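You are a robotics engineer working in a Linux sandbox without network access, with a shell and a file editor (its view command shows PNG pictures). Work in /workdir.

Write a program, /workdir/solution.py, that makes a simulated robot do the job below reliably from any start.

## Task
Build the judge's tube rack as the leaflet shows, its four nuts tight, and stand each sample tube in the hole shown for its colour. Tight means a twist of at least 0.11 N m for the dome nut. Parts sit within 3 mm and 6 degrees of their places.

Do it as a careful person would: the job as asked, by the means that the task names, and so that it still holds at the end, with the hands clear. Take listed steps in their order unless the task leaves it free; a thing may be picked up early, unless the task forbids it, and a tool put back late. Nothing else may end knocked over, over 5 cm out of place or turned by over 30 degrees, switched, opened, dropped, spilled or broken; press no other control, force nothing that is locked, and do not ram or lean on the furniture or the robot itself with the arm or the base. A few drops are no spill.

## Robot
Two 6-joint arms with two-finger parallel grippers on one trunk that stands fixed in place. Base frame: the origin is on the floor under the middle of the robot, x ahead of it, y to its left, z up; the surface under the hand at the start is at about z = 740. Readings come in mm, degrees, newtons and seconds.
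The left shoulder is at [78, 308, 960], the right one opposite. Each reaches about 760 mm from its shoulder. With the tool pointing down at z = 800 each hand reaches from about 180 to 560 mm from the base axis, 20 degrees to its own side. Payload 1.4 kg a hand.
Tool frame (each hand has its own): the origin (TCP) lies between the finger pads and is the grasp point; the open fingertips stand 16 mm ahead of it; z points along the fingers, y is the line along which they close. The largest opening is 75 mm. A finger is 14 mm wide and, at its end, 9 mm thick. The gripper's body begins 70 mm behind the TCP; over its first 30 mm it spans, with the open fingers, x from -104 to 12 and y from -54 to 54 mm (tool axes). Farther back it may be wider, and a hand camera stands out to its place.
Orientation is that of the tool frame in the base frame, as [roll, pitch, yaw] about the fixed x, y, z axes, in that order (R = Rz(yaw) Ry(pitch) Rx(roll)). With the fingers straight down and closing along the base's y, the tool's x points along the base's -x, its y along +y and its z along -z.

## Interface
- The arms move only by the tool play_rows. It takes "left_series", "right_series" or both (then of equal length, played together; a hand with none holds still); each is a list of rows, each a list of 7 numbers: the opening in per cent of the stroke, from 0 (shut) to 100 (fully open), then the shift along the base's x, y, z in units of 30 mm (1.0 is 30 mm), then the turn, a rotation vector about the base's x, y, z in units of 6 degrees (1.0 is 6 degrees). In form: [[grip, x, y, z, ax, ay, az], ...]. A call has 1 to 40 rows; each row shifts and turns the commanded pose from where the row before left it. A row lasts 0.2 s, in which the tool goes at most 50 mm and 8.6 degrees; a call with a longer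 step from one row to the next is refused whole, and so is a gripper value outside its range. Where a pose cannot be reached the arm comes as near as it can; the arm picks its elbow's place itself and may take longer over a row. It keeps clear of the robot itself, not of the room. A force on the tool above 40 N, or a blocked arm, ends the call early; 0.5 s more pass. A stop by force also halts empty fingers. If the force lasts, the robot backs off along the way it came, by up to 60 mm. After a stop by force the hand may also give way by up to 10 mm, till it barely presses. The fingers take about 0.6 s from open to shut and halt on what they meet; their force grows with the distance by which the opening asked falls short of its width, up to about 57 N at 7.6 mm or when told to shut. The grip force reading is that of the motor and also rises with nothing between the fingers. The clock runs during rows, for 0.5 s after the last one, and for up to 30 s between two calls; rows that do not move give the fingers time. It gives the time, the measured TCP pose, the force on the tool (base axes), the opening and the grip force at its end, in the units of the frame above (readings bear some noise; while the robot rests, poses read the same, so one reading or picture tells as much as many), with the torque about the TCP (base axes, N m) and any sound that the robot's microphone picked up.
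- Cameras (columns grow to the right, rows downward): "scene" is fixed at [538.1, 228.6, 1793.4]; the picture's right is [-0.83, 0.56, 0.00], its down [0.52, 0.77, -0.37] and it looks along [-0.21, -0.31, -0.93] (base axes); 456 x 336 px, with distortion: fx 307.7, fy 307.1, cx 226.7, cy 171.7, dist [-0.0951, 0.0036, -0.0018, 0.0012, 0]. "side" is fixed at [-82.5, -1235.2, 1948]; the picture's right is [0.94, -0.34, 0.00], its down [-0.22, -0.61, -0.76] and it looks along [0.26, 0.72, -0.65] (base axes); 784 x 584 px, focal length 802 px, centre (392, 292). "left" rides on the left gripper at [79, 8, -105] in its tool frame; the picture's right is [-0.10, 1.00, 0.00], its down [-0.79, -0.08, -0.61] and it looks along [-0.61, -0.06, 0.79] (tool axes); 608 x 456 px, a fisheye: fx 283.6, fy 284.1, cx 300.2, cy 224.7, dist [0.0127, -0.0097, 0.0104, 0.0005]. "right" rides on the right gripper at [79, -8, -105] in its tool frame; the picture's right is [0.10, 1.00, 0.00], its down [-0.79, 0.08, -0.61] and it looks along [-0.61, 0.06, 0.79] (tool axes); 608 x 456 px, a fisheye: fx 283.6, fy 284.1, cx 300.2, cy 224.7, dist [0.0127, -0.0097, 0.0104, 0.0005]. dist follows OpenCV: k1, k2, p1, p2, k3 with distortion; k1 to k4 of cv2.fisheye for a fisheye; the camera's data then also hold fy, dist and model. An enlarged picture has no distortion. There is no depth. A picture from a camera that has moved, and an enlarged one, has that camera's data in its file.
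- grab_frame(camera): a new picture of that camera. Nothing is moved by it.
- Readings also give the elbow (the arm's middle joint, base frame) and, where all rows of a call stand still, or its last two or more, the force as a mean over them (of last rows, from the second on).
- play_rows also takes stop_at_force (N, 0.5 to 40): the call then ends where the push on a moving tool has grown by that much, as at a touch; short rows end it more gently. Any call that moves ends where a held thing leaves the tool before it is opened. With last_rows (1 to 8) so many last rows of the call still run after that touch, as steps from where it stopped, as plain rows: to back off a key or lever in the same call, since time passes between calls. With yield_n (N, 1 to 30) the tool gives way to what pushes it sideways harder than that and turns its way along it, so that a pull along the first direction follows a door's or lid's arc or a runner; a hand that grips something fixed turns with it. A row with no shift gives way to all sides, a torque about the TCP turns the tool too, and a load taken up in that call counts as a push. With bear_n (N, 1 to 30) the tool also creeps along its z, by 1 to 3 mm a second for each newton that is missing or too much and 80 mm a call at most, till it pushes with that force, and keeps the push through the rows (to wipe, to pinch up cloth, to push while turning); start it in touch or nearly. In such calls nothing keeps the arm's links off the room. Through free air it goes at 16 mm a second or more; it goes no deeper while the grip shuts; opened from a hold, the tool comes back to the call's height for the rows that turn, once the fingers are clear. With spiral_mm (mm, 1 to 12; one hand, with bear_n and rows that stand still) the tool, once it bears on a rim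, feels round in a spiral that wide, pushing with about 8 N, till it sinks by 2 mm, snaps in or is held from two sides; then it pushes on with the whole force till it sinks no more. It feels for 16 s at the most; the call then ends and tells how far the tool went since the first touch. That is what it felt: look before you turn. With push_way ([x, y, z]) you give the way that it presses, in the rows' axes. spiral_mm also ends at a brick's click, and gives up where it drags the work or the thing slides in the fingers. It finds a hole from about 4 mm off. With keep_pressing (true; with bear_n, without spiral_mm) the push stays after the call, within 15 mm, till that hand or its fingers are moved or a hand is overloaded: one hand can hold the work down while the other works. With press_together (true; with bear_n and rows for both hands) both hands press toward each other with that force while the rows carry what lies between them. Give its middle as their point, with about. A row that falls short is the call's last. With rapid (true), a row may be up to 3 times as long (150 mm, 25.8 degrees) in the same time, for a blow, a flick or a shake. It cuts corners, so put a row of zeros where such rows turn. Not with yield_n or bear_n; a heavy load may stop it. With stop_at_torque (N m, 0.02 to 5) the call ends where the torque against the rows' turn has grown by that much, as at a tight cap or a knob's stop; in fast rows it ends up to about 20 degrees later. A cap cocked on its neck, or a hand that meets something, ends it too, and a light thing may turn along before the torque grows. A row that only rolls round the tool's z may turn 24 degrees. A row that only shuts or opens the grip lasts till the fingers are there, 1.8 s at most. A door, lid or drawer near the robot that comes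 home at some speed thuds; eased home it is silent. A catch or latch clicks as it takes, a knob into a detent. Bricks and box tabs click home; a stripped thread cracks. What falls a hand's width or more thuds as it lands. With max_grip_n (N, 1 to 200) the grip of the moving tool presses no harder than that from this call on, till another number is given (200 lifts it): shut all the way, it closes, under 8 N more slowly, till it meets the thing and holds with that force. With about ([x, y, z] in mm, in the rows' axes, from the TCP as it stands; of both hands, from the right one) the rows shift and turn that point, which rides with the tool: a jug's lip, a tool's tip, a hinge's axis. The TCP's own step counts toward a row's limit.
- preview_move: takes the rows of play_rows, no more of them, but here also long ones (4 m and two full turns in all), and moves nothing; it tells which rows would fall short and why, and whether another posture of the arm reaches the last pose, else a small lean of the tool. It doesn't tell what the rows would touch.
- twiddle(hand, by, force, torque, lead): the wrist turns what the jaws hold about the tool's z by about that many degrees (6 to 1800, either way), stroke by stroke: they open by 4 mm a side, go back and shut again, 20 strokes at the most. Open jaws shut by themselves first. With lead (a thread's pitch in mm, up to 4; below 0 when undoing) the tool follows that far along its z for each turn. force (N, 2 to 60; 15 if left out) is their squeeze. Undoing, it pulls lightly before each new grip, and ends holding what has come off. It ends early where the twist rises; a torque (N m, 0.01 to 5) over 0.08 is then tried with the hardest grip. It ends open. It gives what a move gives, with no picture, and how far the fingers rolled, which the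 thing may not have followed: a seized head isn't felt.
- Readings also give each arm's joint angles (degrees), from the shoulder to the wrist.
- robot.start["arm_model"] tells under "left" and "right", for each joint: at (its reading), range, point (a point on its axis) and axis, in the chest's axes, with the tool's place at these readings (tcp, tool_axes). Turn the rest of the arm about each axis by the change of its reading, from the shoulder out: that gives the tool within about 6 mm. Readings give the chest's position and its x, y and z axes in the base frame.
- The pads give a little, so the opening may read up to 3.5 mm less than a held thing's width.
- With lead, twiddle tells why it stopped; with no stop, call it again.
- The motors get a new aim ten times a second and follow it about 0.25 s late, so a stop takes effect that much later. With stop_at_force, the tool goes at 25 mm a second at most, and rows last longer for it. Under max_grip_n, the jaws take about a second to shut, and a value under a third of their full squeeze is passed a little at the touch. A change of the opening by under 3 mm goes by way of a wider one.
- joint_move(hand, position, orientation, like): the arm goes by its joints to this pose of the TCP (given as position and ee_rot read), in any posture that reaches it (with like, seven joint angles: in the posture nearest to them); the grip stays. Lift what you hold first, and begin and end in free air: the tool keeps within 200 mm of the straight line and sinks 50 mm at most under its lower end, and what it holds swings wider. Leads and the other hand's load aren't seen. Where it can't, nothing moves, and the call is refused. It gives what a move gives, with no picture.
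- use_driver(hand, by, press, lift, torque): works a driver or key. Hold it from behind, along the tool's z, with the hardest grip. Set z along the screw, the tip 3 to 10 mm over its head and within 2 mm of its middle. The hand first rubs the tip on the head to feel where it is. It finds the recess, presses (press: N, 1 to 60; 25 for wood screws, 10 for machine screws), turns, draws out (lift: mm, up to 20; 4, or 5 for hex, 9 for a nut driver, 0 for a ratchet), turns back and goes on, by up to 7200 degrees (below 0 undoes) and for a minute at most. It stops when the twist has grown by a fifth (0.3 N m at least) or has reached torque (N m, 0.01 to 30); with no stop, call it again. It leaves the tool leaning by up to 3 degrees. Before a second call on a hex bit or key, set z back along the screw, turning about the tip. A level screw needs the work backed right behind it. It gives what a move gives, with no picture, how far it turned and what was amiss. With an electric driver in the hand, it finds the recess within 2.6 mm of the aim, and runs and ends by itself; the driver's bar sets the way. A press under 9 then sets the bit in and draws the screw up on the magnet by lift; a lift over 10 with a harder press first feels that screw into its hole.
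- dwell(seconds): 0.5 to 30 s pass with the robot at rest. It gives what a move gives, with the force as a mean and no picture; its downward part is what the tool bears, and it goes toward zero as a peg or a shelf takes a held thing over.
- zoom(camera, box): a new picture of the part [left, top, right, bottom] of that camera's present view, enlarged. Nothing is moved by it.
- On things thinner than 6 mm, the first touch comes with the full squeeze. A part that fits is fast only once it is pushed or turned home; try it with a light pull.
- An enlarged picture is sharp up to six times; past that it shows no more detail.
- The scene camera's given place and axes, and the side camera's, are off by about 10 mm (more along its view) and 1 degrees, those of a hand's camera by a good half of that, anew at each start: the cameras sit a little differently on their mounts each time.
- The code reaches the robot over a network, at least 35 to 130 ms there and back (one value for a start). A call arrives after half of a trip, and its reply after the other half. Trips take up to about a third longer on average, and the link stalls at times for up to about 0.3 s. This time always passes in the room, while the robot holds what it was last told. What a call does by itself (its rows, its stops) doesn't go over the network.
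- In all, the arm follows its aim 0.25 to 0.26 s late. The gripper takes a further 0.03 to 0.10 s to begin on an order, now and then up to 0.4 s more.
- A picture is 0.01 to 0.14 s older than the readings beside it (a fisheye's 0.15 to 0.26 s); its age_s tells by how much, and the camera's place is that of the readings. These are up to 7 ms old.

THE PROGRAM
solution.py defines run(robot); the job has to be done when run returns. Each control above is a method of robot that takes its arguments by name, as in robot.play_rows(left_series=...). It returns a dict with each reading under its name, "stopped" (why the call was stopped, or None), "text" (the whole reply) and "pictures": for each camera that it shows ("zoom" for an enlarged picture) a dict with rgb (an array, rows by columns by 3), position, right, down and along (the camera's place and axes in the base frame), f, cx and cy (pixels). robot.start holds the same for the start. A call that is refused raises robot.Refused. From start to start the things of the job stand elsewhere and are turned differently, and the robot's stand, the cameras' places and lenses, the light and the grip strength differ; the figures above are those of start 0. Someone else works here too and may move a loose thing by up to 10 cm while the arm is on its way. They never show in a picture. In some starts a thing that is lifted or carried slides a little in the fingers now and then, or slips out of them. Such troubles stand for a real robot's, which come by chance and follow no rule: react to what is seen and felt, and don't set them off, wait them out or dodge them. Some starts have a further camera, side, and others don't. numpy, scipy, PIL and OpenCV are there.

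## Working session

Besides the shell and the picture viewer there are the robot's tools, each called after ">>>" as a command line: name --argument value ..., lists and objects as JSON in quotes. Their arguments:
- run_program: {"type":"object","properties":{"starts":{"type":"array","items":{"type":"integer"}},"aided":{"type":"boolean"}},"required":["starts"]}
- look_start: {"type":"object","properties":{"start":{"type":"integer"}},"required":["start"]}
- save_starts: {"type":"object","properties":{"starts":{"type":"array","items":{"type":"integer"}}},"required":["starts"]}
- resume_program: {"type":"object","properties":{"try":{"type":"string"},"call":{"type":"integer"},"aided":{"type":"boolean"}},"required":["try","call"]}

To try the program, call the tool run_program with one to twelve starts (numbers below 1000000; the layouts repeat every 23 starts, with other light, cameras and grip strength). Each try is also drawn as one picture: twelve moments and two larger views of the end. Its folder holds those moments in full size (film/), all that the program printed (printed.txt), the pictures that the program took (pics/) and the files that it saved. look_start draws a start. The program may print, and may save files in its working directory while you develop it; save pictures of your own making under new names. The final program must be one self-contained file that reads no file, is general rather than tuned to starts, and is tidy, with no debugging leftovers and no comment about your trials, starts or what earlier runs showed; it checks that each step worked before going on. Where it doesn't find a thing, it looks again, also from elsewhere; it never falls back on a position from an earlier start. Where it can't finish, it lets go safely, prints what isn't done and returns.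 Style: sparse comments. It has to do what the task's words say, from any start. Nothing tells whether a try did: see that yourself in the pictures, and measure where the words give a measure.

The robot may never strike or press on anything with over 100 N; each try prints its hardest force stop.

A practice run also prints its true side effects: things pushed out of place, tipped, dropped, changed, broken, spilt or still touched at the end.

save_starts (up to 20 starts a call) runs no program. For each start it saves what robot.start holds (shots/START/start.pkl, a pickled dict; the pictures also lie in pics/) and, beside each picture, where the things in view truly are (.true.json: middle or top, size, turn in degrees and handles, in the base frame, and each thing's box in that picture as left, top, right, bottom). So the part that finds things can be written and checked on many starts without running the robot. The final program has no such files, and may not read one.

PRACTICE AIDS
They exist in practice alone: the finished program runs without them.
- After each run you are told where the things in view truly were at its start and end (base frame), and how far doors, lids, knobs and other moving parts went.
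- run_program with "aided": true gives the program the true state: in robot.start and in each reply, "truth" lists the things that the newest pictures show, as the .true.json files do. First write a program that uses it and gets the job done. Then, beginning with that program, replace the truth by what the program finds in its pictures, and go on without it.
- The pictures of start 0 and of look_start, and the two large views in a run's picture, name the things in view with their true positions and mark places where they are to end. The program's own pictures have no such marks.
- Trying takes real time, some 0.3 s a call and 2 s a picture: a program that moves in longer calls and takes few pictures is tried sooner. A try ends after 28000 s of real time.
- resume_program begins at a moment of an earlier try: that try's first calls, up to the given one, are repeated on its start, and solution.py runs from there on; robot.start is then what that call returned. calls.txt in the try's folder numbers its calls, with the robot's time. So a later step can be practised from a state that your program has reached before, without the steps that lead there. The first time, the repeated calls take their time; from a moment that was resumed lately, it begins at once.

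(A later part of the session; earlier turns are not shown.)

```bash
cd /workdir && cat src/e_calib.py src/c_hand.py && cat dev/x_run.py dev/go.py dev/t_lib.py dev/ed.py
```

```text
# ---------------------------------------------------------------- calibration

class Thing:
    def __init__(self, kind, pose, colour=None):
        self.kind, self.pose, self.colour = kind, pose, colour
        self.ground, self.score = None, 1.0
        self.examined = self.tight = False
        self.turns, self.tries = 0.0, 0

    @property
    def place(self):
        return self.pose[:3, 3]

    @property
    def lying(self):
        return abs(self.pose[2, 2]) < 0.5

    @property
    def body(self):
        """Points on its surface, in its own axes."""
        if self.kind in SIZES:
            length, radius = SIZES[self.kind]
            return np.vstack([circle_edge(EZ * z, radius, 10)[:, :3] for z in np.linspace(0, length, length // 14 + 2)])
        return box_points((-74, -29, -4 if self.kind == "plate" else -11), (74, 29, 0), 12)

    @property
    def points(self):
        return apply(self.pose, self.body)

    @property
    def middle(self):
        return self.points.mean(0)

    @property
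    def outline(self):
        return OUTLINES[self.kind]

    def settle(self):
        """Takes it to rest exactly on its ground, if that is known."""
        if self.ground is not None:
            self.pose = shifted(self.pose, EZ * (self.ground + self.lying * SIZES[self.kind][1] - self.place[2]))

    def much_like(self, other):
        return (self.kind, self.lying) == (other.kind, other.lying) and norm(self.middle - other.middle) < 12

    def channel(self, picture):
        return picture.in_colour(self.colour) if self.colour else picture


def mask_hand(picture, load=None):
    """Marks the parts of a picture that the hand covers, with what it holds."""
    for s in (1, -1):
        finger = (FINGER_POINTS[::5] + (0, picture.opening / 2 - 1.5, 0)) * (1, s, 1)
        picture.hide(apply(picture.tool, finger))
    picture.hide(apply(picture.tool, box_points((-104, -54, -100), (16, 54, -62), 20)))
    if load is not None:
        picture.hide(apply(picture.tool, load))
    return picture


def replace_camera(picture):
    """Puts a picture where the arm's present model says that it was taken."""
    picture.tool = picture.hand.model.frames(picture.q, picture.causes)[6]
    picture.pose = picture.tool @ picture.hand.model.mount


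def level(z):
    return frame(EZ * z)


def overhead(picture, plane, cell):
    """A picture laid onto a plane as a map (rows along x, columns along y), and where it shows that plane."""
    coarse = apply(plane, grid(np.arange(*MAP_X, 6) + 3, np.arange(*MAP_Y, 6) + 3, (0,))).reshape(np.ptp(MAP_X) // 6, -1, 3)
    uv = np.dstack([picture.project(coarse), norm(coarse - picture.pose[:3, 3], axis=2)]).astype(np.float32)
    uv = cv2.resize(uv, None, fx=6 / cell, fy=6 / cell)
    shown = cv2.remap(picture.free, uv[..., :2], None, cv2.INTER_NEAREST) & (uv[..., 2] < 560)
    return cv2.remap(picture.rgb, uv[..., :2], None, cv2.INTER_LINEAR), shown > 0


def on_map(cells, cell):
    return (np.asarray(cells) + 0.5) * cell + (MAP_X[0], MAP_Y[0])


def table_colour(picture):
    view, shown = overhead(picture, level(TABLE), 6)
    return np.median(view[shown], 0)


def rectangles(mask, cell, z):
    """Yields the pose (x along the longer side), length and width of each patch of a map."""
    mask = cv2.morphologyEx(cv2.morphologyEx(np.uint8(mask), cv2.MORPH_CLOSE, np.ones((3, 3))), cv2.MORPH_OPEN, np.ones((3, 3)))
    for contour in cv2.findContours(mask, cv2.RETR_EXTERNAL, cv2.CHAIN_APPROX_SIMPLE)[0]:
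        middle, sides, angle = cv2.minAreaRect(np.float32(on_map(contour[..., ::-1], cell)))
        if cv2.contourArea(contour) * cell ** 2 > 0.7 * sides[0] * sides[1]:
            yield flat((*middle, z), (angle + 90 * (sides[1] > sides[0])) * DEG), max(sides), min(sides)


def cork_coloured(view):
    red, green, blue = np.moveaxis(view.astype(np.float32), 2, 0)
    return (red > 1.3 * blue) & (red > green) & (green > 115)


def rough_landmarks(picture):
    """Yields what looks like the cork board or like a black slab of the rack, in a picture whose place is rough."""
    view, shown = overhead(picture, level(BASE_TOP), 3)
    view = view * 150.0 / table_colour(picture)
    for pose, length, width in rectangles(shown & cork_coloured(view), 3, BOARD_TOP):
        if 160 < length < 270 and 110 < width < 210:
            yield Thing("board", flat(pose[:3, 3], wrap(yaw_of(pose), 90 * DEG)), "cork")
    for pose, length, width in rectangles(shown & (view.mean(2) < 80), 3, PLATE_TOP - 2):
        if 115 < length < 200 and 42 < width < 100:
            yield Thing("slab", pose)


class Calibration:
    """Fits both arms' models, and the places of the base and the plates, to pictures of them."""

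    def __init__(self, hands):
        self.hands, self.marks, self.sightings = hands, [], []

    def add(self, picture, mark, pose, information, slack=1.0):
        """Notes a landmark, or with None the hand's own fingers, as fitted to a picture."""
        seen = inv(picture.pose) @ pose
        shake = np.diag(np.repeat([0.35, 0.07 * DEG] if mark else [0.1, 0.03 * DEG], 3)) @ adjoint(inv(seen)).T
        doubt = 2 * inv(information + np.diag([1e-4] * 3 + [1.0] * 3)) + shake.T @ shake
        self.sightings.append((picture, mark, seen, np.linalg.cholesky(inv(doubt)).T / slack))

    def solve(self, rounds):
        size = 132 + 3 * len(self.marks)
        for _ in range(rounds):
            scaled = np.concatenate([hand.model.scaled for hand in self.hands])
            H = np.diag(np.r_[np.ones(132), np.tile([1e-4, 1e-4, 1.0], len(self.marks))])
            g = np.r_[scaled, np.zeros(size - 132)]
            cameras = {}
            for picture, mark, seen, weights in self.sightings:
                model = picture.hand.model
                J, first = np.zeros((6, size)), 66 * self.hands.index(picture.hand)
                if mark is None:
                    expected, motion = inv(model.mount), np.eye(66)[36:42] * model.spread
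                else:
                    if picture not in cameras:
                        cameras[picture] = model.camera(picture.q, picture.causes)
                    camera, motion = cameras[picture]
                    expected, column = inv(camera) @ mark.pose, 132 + 3 * self.marks.index(mark)
                    J[:, column:column + 3] = np.eye(6)[:, [0, 1, 5]]
                J[:, first:first + 66] = -adjoint(inv(expected)) @ motion
                J, r = weights @ J, weights @ unstep(inv(seen) @ expected)
                trust = 1 / max(1, norm(r) / 4)
                H += trust * J.T @ J
                g += trust * J.T @ r
            x = -np.linalg.solve(H, g)
            for i, hand in enumerate(self.hands):
                hand.model.set(hand.model.scaled + x[66 * i:66 * i + 66])
            for mark, (dx, dy, spin) in zip(self.marks, x[132:].reshape(-1, 3)):
                mark.pose = mark.pose @ flat((dx, dy, 0), spin)

    def find_fingers(self, pictures):
        """Finds the open fingers in pictures whose background differs."""
        picture = copy.copy(pictures[0])
        picture.cache = {"grey": np.float32(np.percentile([p.rgb[..., 1] for p in pictures], 75, axis=0))}
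        picture.free, picture.pose = np.ones_like(picture.free), picture.hand.model.mount
        rows = finger_outline(np.mean([p.opening for p in pictures]))
        trials = [frame(picture.pose[:3, 2] * depth) for depth in range(-15, 16, 5)]
        pose, _ = slide(picture, trials, lambda camera: rows, 18, 1.5)
        self.add(picture, None, *fit(picture, pose, lambda camera: rows, (8, 8, 10, 0.5, 0.5, 0.5), 5))

    def rough_fit(self, picture):
        """Adds what one picture shows, to landmarks that are known or new."""
        replace_camera(picture)
        eye = picture.pose[:3, 3]
        for rough in rough_landmarks(picture):
            view = rough.channel(picture)
            trials = [shifted(rough.pose @ flat((0, 0, 0), a * DEG), (rough.place - eye) * k)
                      for a in (-5, 0, 5) for k in (-0.14, -0.07, 0, 0.07, 0.14)]
            pose = slide(view, trials, rough.outline, 12, 2)[0]
            for window in (12, 5):
                pose, information = fit(view, pose, rough.outline, (30, 30, 30, 5, 5, 6), window)
            score, share = support(view, pose, rough.outline)
            upright = frame(eye, turn(cross(pose[:3, 2], EZ))) @ frame(-eye) @ pose
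            if score < 0.7 or share < 0.8 or pose[2, 2] < np.cos(11 * DEG) or abs(upright[2, 3] - rough.place[2]) > 30:
                continue
            rough.pose = flat((*upright[:2, 3], rough.place[2]), yaw_of(upright))
            mark = next((m for m in self.marks if m.kind == rough.kind
                         and norm(m.place - rough.place) < (44 if m.kind == "slab" else 120)), rough)
            if mark is rough:
                self.marks.append(mark)
            half = flat((0, 0, 0), np.pi * (mark.pose[:3, 0] @ pose[:3, 0] < 0))
            self.add(picture, mark, pose @ half, adjoint(half).T @ information @ adjoint(half), 3 if mark.kind == "slab" else 1.5)
        self.solve(2)
        picture.cache.clear()

    def begin(self, pictures):
        for hand in self.hands:
            self.find_fingers([p for p in pictures if p.hand is hand])
        self.solve(3)
        for picture in pictures:
            replace_camera(picture)
            mask_hand(picture)
        for picture in sorted(pictures, key=lambda p: p.pose[2, 2]):
            self.rough_fit(picture)
        self.settle(pictures)

    def settle(self, pictures):
        self.solve(4)
        for picture in pictures:
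            replace_camera(picture)
            picture.cache.clear()

    def refine(self, pictures, marks, reach):
        """Fits anew to all that the pictures show of these landmarks, which are off by up to reach."""
        self.marks, self.sightings = list(marks), [s for s in self.sightings if s[1] is None]
        for picture in pictures:
            for mark in marks:
                outline = plate_outline if mark.kind == "plate" else mark.outline
                shown = picture.shows(picture.project(apply(mark.pose, seen_from(picture, mark.pose, outline)[:, :3])))
                if norm(mark.place - picture.pose[:3, 3]) > 500 or shown.mean() < (0.5 if mark.kind == "board" else 0.8):
                    continue
                view = mark.channel(picture)
                pose = slide(view, [mark.pose], outline, reach, 1.2)[0]
                pose, information = fit(view, pose, outline, (reach, reach, reach, 1.5, 1.5, 2), 3)
                if support(view, pose, outline)[0] > 0.5:
                    self.add(picture, mark, pose, information)
            picture.cache.clear()
        self.settle(pictures)


# ---------------------------------------------------------------- moving one arm

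STROKE = 75.0


class Trouble(Exception):
    """A step did not work as planned."""


class Lost(Trouble):
    """A thing is not where it was thought to be."""


def between(A, B, t):
    return frame(A[:3, 3] + (B[:3, 3] - A[:3, 3]) * t, turn(turn_vector(B[:3, :3] @ A[:3, :3].T) * t) @ A[:3, :3])


def apart(A, B):
    return norm(A[:3, 3] - B[:3, 3]), norm(turn_vector(A[:3, :3].T @ B[:3, :3]))


def eased(count):
    """Shares of a way, for rows that set off and arrive gently."""
    steps = np.minimum(1, np.minimum(np.arange(1, count + 3) / 2, np.arange(count + 2, 0, -1) / 3))
    return np.cumsum(steps) / steps.sum()


class Hand:
    def __init__(self, robot, name):
        self.robot, self.name = robot, name
        self.side = 1 if name == "left" else -1
        self.root = np.array([60.0, 300 * self.side, 960])
        mount = frame((79.2, 7.7 * self.side, -104.7), turn(EZ * (90 + 5.6 * self.side) * DEG) @ turn(-EX * 37.75 * DEG))
        self.model = ArmModel(self.root, mount)
        self.slack = np.zeros(6)
        self.grip = STROKE
        self.read(robot.start)
        self.aim = self.reading
        self.lens, self.shunned = None, []
        self.parked = self.grounded = False

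    def read(self, reply):
        def value(key):
            return np.array(reply[f"{self.name}_{key}"], float)
        self.reply = reply
        self.reading = frame(value("position"), Rotation.from_euler("xyz", value("ee_rot"), degrees=True).as_matrix())
        self.q = joints_for(self.root, self.reading)[0]
        self.opening, self.force = float(value("opening")), value("contact_force")
        self.twist = value("moment")[2]

    @property
    def tool(self):
        return self.model.tool(self.q, self.slack)

    def joints(self, M):
        q = self.model.solve(M, self.slack)
        if q is None or joint_room(q) < 0:
            raise Trouble("a pose is out of reach")
        return q

    def as_read(self, q):
        return chain(self.root, q)[6]

    def rows(self, poses):
        return {self.name + "_series": [
            [float(v) for v in (100 * self.grip / STROKE, *(B[:3, 3] - A[:3, 3]) / 30,
                                *turn_vector(B[:3, :3] @ A[:3, :3].T) / (6 * DEG))]
            for A, B in zip([self.aim] + poses, poses)]}

    def play(self, poses, still=0, **options):
        """Plays commanded poses, given as they would be read. Returns why the arm stopped, if it did."""
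        poses = poses + [poses[-1] if poses else self.aim] * still
        for first in range(0, len(poses), 40):
            batch = poses[first:first + 40]
            self.read(self.robot.play_rows(**self.rows(batch), **options))
            for moved in np.diff([joints_for(self.root, M)[0] for M in [self.aim] + batch], axis=0):
                self.slack = np.clip(self.slack + moved / (0.25 * DEG), -1, 1)
            stopped = self.reply["stopped"] or ("out of reach" if "out of reach" in self.reply["text"] else None)
            self.aim = self.reading if stopped or options.keys() & {"bear_n", "yield_n"} else batch[-1]
            if stopped:
                return stopped
        return None

    def route(self, waypoints, pace):
        """Commanded poses that lead through joint angles."""
        corners = [joints_for(self.root, self.aim)[0]] + list(waypoints)
        poses = []
        for a, b in zip(corners, corners[1:]):
            trial = [self.as_read(a + (b - a) * t) for t in np.linspace(0, 1, 9)]
            length, angle = 8 * np.max([apart(A, B) for A, B in zip(trial, trial[1:])], 0)
            if length > 0.5 or angle > 0.1 * DEG:
                count = int(max(length / pace, angle / min(8 * DEG, pace * 0.2 * DEG))) + 1
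                poses += [self.as_read(a + (b - a) * t) for t in eased(count)]
        return poses

    def can_play(self, poses):
        sparse = poses[::-1][::len(poses) // 40 + 1][::-1]
        return not poses or "short" not in self.robot.preview_move(**self.rows(sparse))["text"]

    def swing(self, waypoints, pace=45.0, still=2):
        return self.play(self.route(waypoints, pace), still)

    def line(self, goal, pace, still, **options):
        length, angle = apart(self.aim, goal)
        count = int(max(length / pace, angle / min(8 * DEG, pace * 0.4 * DEG))) + 1
        shares = eased(count) if length > 6 else np.arange(1, count + 1) / count
        return self.play([between(self.aim, goal, t) for t in shares], still, **options)

    def glide(self, M, pace=25.0, still=1, **options):
        """Moves straight to a true pose."""
        return self.line(self.as_read(self.joints(M)), pace, still, **options)

    def onward(self, M, pace=10.0, still=1, **options):
        """Moves straight to a true pose, keeping the lead that the command has over the arm."""
        goal = self.as_read(self.joints(M))
        ahead = frame(self.aim[:3, 3] + goal[:3, 3] - self.reading[:3, 3], goal[:3, :3] @ self.reading[:3, :3].T @ self.aim[:3, :3])
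        return self.line(ahead, pace, still, **options)

    def trim(self, M, tolerance=0.5, tries=3):
        for _ in range(tries):
            length, angle = apart(self.tool, M)
            if length < tolerance and angle < 0.5 * DEG:
                break
            if self.onward(between(self.tool, M, 1 if length > 4 else 0.8)) or apart(self.aim, self.reading)[0] > 16:
                raise Trouble("something is in the hand's way")

    def touch(self, M):
        """Presses down lightly past a pose. Returns how far above it the fingers met something."""
        self.onward(shifted(M, -6 * EZ), 8, 3)
        held_up = self.tool[2, 3] - M[2, 3]
        return held_up + 0.12 * (held_up + 6)

    def fingers(self, opening, force=None, still=2):
        self.grip = float(np.clip(opening, 0, STROKE))
        return self.play([], still, **({} if force is None else {"max_grip_n": force}))

    def picture(self, data):
        picture = Picture(data)
        picture.q, picture.causes = self.q, self.model.causes(self.q, self.slack)
        picture.hand, picture.opening = self, self.opening
        picture.tool = self.tool
        picture.pose = picture.tool @ self.model.mount
        return picture

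    def look(self):
        picture = self.picture(self.robot.grab_frame(camera=self.name)["pictures"][self.name])
        self.lens = copy.copy(picture)
        return picture

    def zoom(self, point, radius):
        """An enlarged picture of what lies within a radius of a point."""
        self.lens.pose = self.tool @ self.model.mount
        size = int(np.clip(2 * radius * self.lens.scale(point), 100, 400))
        left, top = np.clip(np.round(self.lens.project(point) - size / 2), 0, self.lens.size - size)
        box = [int(v) for v in (left, top, left + size, top + size)]
        return self.picture(self.robot.zoom(camera=self.name, box=box)["pictures"]["zoom"])
LIMIT, TROUBLES, SURVEYS, SHORT = 110, 14, 7, False
class _Robot:
    def __init__(s, r): s._r, s.start, s.Refused, s.n = r, r.start, r.Refused, 0; s.seen = {}
    def __getattr__(s, k):
        f = getattr(s._r, k)
        def call(**a):
            s.n += 1; r = f(**a)
            if 'time' in r: _now[0] = r['time']
            if k == 'play_rows':
                for l in r['text'].split('\n'):
                    if 'sound' in l or 'heard' in l or 'out of reach' in l: log('TEXT', l[:200])
            if r.get('truth') and 'pictures' in r and k != 'play_rows':
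                pickle.dump((_now[0], r['truth']), open('truth.pkl', 'ab'))
            return r
        return call
def _lean(M): return np.degrees(np.arccos(-M[2, 2]))
_move, _advance, _recover, _take_in = Job.move, Job.advance, Job.recover, Job.take_in
def _mv(self, p):
    if p.goal is None:
        log('PLAN drag', p.thing.kind, 'lying' * bool(p.thing.lying), p.thing.place.round(), p.hand.name, 'lean %.0f' % _lean(p.pick.pose)); return _move(self, p)
    log('PLAN', p.thing.kind, p.thing.colour or '', 'lying' * bool(p.thing.lying), p.thing.place.round(), p.hand.name, 'lean %.0f' % _lean(p.hold.tool), 'rough' * p.hold.rough, 'cost %.1f' % p.cost, '->', 'rack' * p.goal.on_rack, p.goal.local[:3, 3].round(), 'drop', p.end.drop)
    return _move(self, p)
_k = [0]
_t0 = time.time(); _troubles = [0]
class _Quit(BaseException): pass
def _limit(self):
    if time.time() - _t0 > LIMIT * 60 or _troubles[0] > TROUBLES or self.surveys > SURVEYS: raise _Quit()
def _adv(self):
    _k[0] += 1; checkpoint(self, 'c%d' % _k[0]); log('STEP', _k[0], 'calls', _robot[0].n, 'parts', len(self.scene.rack.parts) if self.scene.rack else None, 'wall %.0f' % (time.time() - _t0))
    _limit(self)
    try: return _advance(self)
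    except (Trouble, self.robot.Refused): raise
    except Exception:
        log('CRASH', traceback.format_exc()); raise Trouble('crash')
def _rec(self):
    _limit(self); return _recover(self)
_print = print
def print(*a, **k):
    if a and a[0] == 'Setback:':
        t = a[1]; _troubles[0] += 1
        log('TROUBLE', type(t).__name__, t, '@', '>'.join(f.name for f in traceback.extract_tb(t.__traceback__) if f.name[0] != '_'))
    _print(*a, **k)
_lower = ArmModel.lower
def _lw(self, by): log('LOWER %.1f' % by); _lower(self, by)
ArmModel.lower = _lw
_shift, _peck = Job.depth_shift, Job.peck
def _ds(self, seated, goal):
    d = _shift(self, seated, goal); tool = seated @ inv(self.held); sight = unit(self.held[:3, 3] - self.hand.model.mount[:3, 3])
    log('AIM', goal.kind, 'lacking %.1f' % (BASE_TOP + goal.local[2, 3] - (tool @ self.grasped)[2, 3]), 'slid %.1f' % norm(cross((self.held - self.grasped)[:3, 3], sight)), 'along %.1f' % ((self.held - self.grasped)[:3, 3] @ sight), 'rayz %.2f' % (tool[2, :3] @ sight), d.round(1))
    return d
def _pk(self, mouth, depth):
    r = _peck(self, mouth, depth); log('PECK', self.thing.kind, '%.1f aside %.1f' % r); return r
Job.depth_shift, Job.peck = _ds, _pk
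def _ti(self, pics):
    _take_in(self, pics); sc = self.scene
    log('SURVEY', [p.number for p in pics[:1] if hasattr(p, 'number')], sc.rack and (sc.rack.examined, sc.rack.place.round(), round(yaw_of(sc.rack.pose) / DEG)), sc.colours, ' '.join('%s%.0f(%.0f,%.0f)' % (t.kind[0], 100 * t.score, *t.place[:2]) for t in sc.loose), '|', ' '.join('%s%.0f(%.0f,%.0f)' % (t.kind[0], 100 * t.score, *t.place[:2]) for t in sc.leads))
Job.move, Job.advance, Job.recover, Job.take_in = _mv, _adv, _rec, _ti
def run(robot):
    robot = _robot[0] = _Robot(robot)
    if RESUME == 'survey': job = from_survey(robot, Job, START); job.stale = False
    elif RESUME: job = restore(robot, RESUME); upgrade(job, robot)
    else: job = Job(robot)
    if SHORT and START % 2: STEPS[4] = ('nut', RODS[1:3] + EZ * 60)
    try: job.work(); job.finish()
    except _Quit: log('QUIT'); print('quit')
    except Exception: log('CRASH', traceback.format_exc()); print('crash')
    log('END calls', robot.n, 'cpu %.0f' % time.process_time(), 'wall %.0f' % (time.time() - _t0))
def upgrade(job, robot):
    job.__class__ = Job; fresh = Job(robot); fresh.stale = False; fresh.sited = True
    for o, f in [(job, fresh), (job.scene, fresh.scene)] + list(zip(job.hands, fresh.hands)) + [(t, Thing('short', np.eye(4))) for t in job.scene.loose + job.scene.leads + ([job.scene.rack] + job.scene.rack.parts if job.scene.rack else [])]:
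        for k, v in f.__dict__.items(): o.__dict__.setdefault(k, v)
    if job.scene.table is None: job.scene.table = getattr(job.scene, 'area', None)
"""go.py [survey | RUN STEP]: builds the logging solution; prints the call to resume from."""
import sys,os,re,subprocess
os.chdir('/workdir'); a=sys.argv[1:]; res=None
if a==['survey']: res='survey'
elif a:
    res=f'/workdir/runs/{a[0]}/c{a[1]}.pkl'; log=open(f'runs/{a[0]}/log.txt').read()
    m=re.search(rf'STEP {a[1]} calls (\d+)',log)
    if m:
        base=re.search(r'BASE = (\d+)',open(f'runs/{a[0]}/solution.py').read()); call=int(base.group(1))+int(m.group(1))
    else: call=int(a[2])
    print('resume',a[0],'call',call)
open('dev/x_head.py','w').write(f'RESUME = {res!r}\nBASE = {call if len(a)>1 else 60 if a else 0}\n')
subprocess.run('python3 dev/build.py dev/x_head.py dev/x_common.py dev/x_dev.py dev/x_run.py '+os.environ.get("X",""),shell=True)
import sys; sys.path.insert(0,'/workdir/dev')
exec(open('/workdir/dev/S.py').read()); exec(open('/workdir/dev/x_common.py').read())
from mont import mont
def shot(run,n):
    d=pickle.load(open(f'/workdir/runs/{run}/shots/{n}.pkl','rb')); d['rgb']=cv2.imdecode(d['rgb'],1); return fat(d)
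class U(pickle.Unpickler):
    def persistent_load(s,k): return None if k=='robot' else globals()[k[6:]]
def job_at(run,k): return U(open(f'/workdir/runs/{run}/c{k}.pkl','rb')).load()
def show(ims,cols,scale=1): mont(ims,cols,'/workdir/dev/v.png',scale)
import glob
def _find(path, text):
    hits=[p for p in sorted(glob.glob('/workdir/src/*.py')) if text in open(p).read()]
    if '/workdir/src/'+path in hits: return '/workdir/src/'+path
    assert len(hits)==1, (path, text[:60], hits); return hits[0]
def sub(path, old, new):
    path=_find(path,old); s=open(path).read(); assert s.count(old)==1, (path, old[:40], s.count(old)); open(path,'w').write(s.replace(old,new))
def cut(path, start, end, new):
    path=_find(path,start); s=open(path).read(); i=s.index(start); j=s.index(end,i) if end else len(s); open(path,'w').write(s[:i]+new+s[j:])
```

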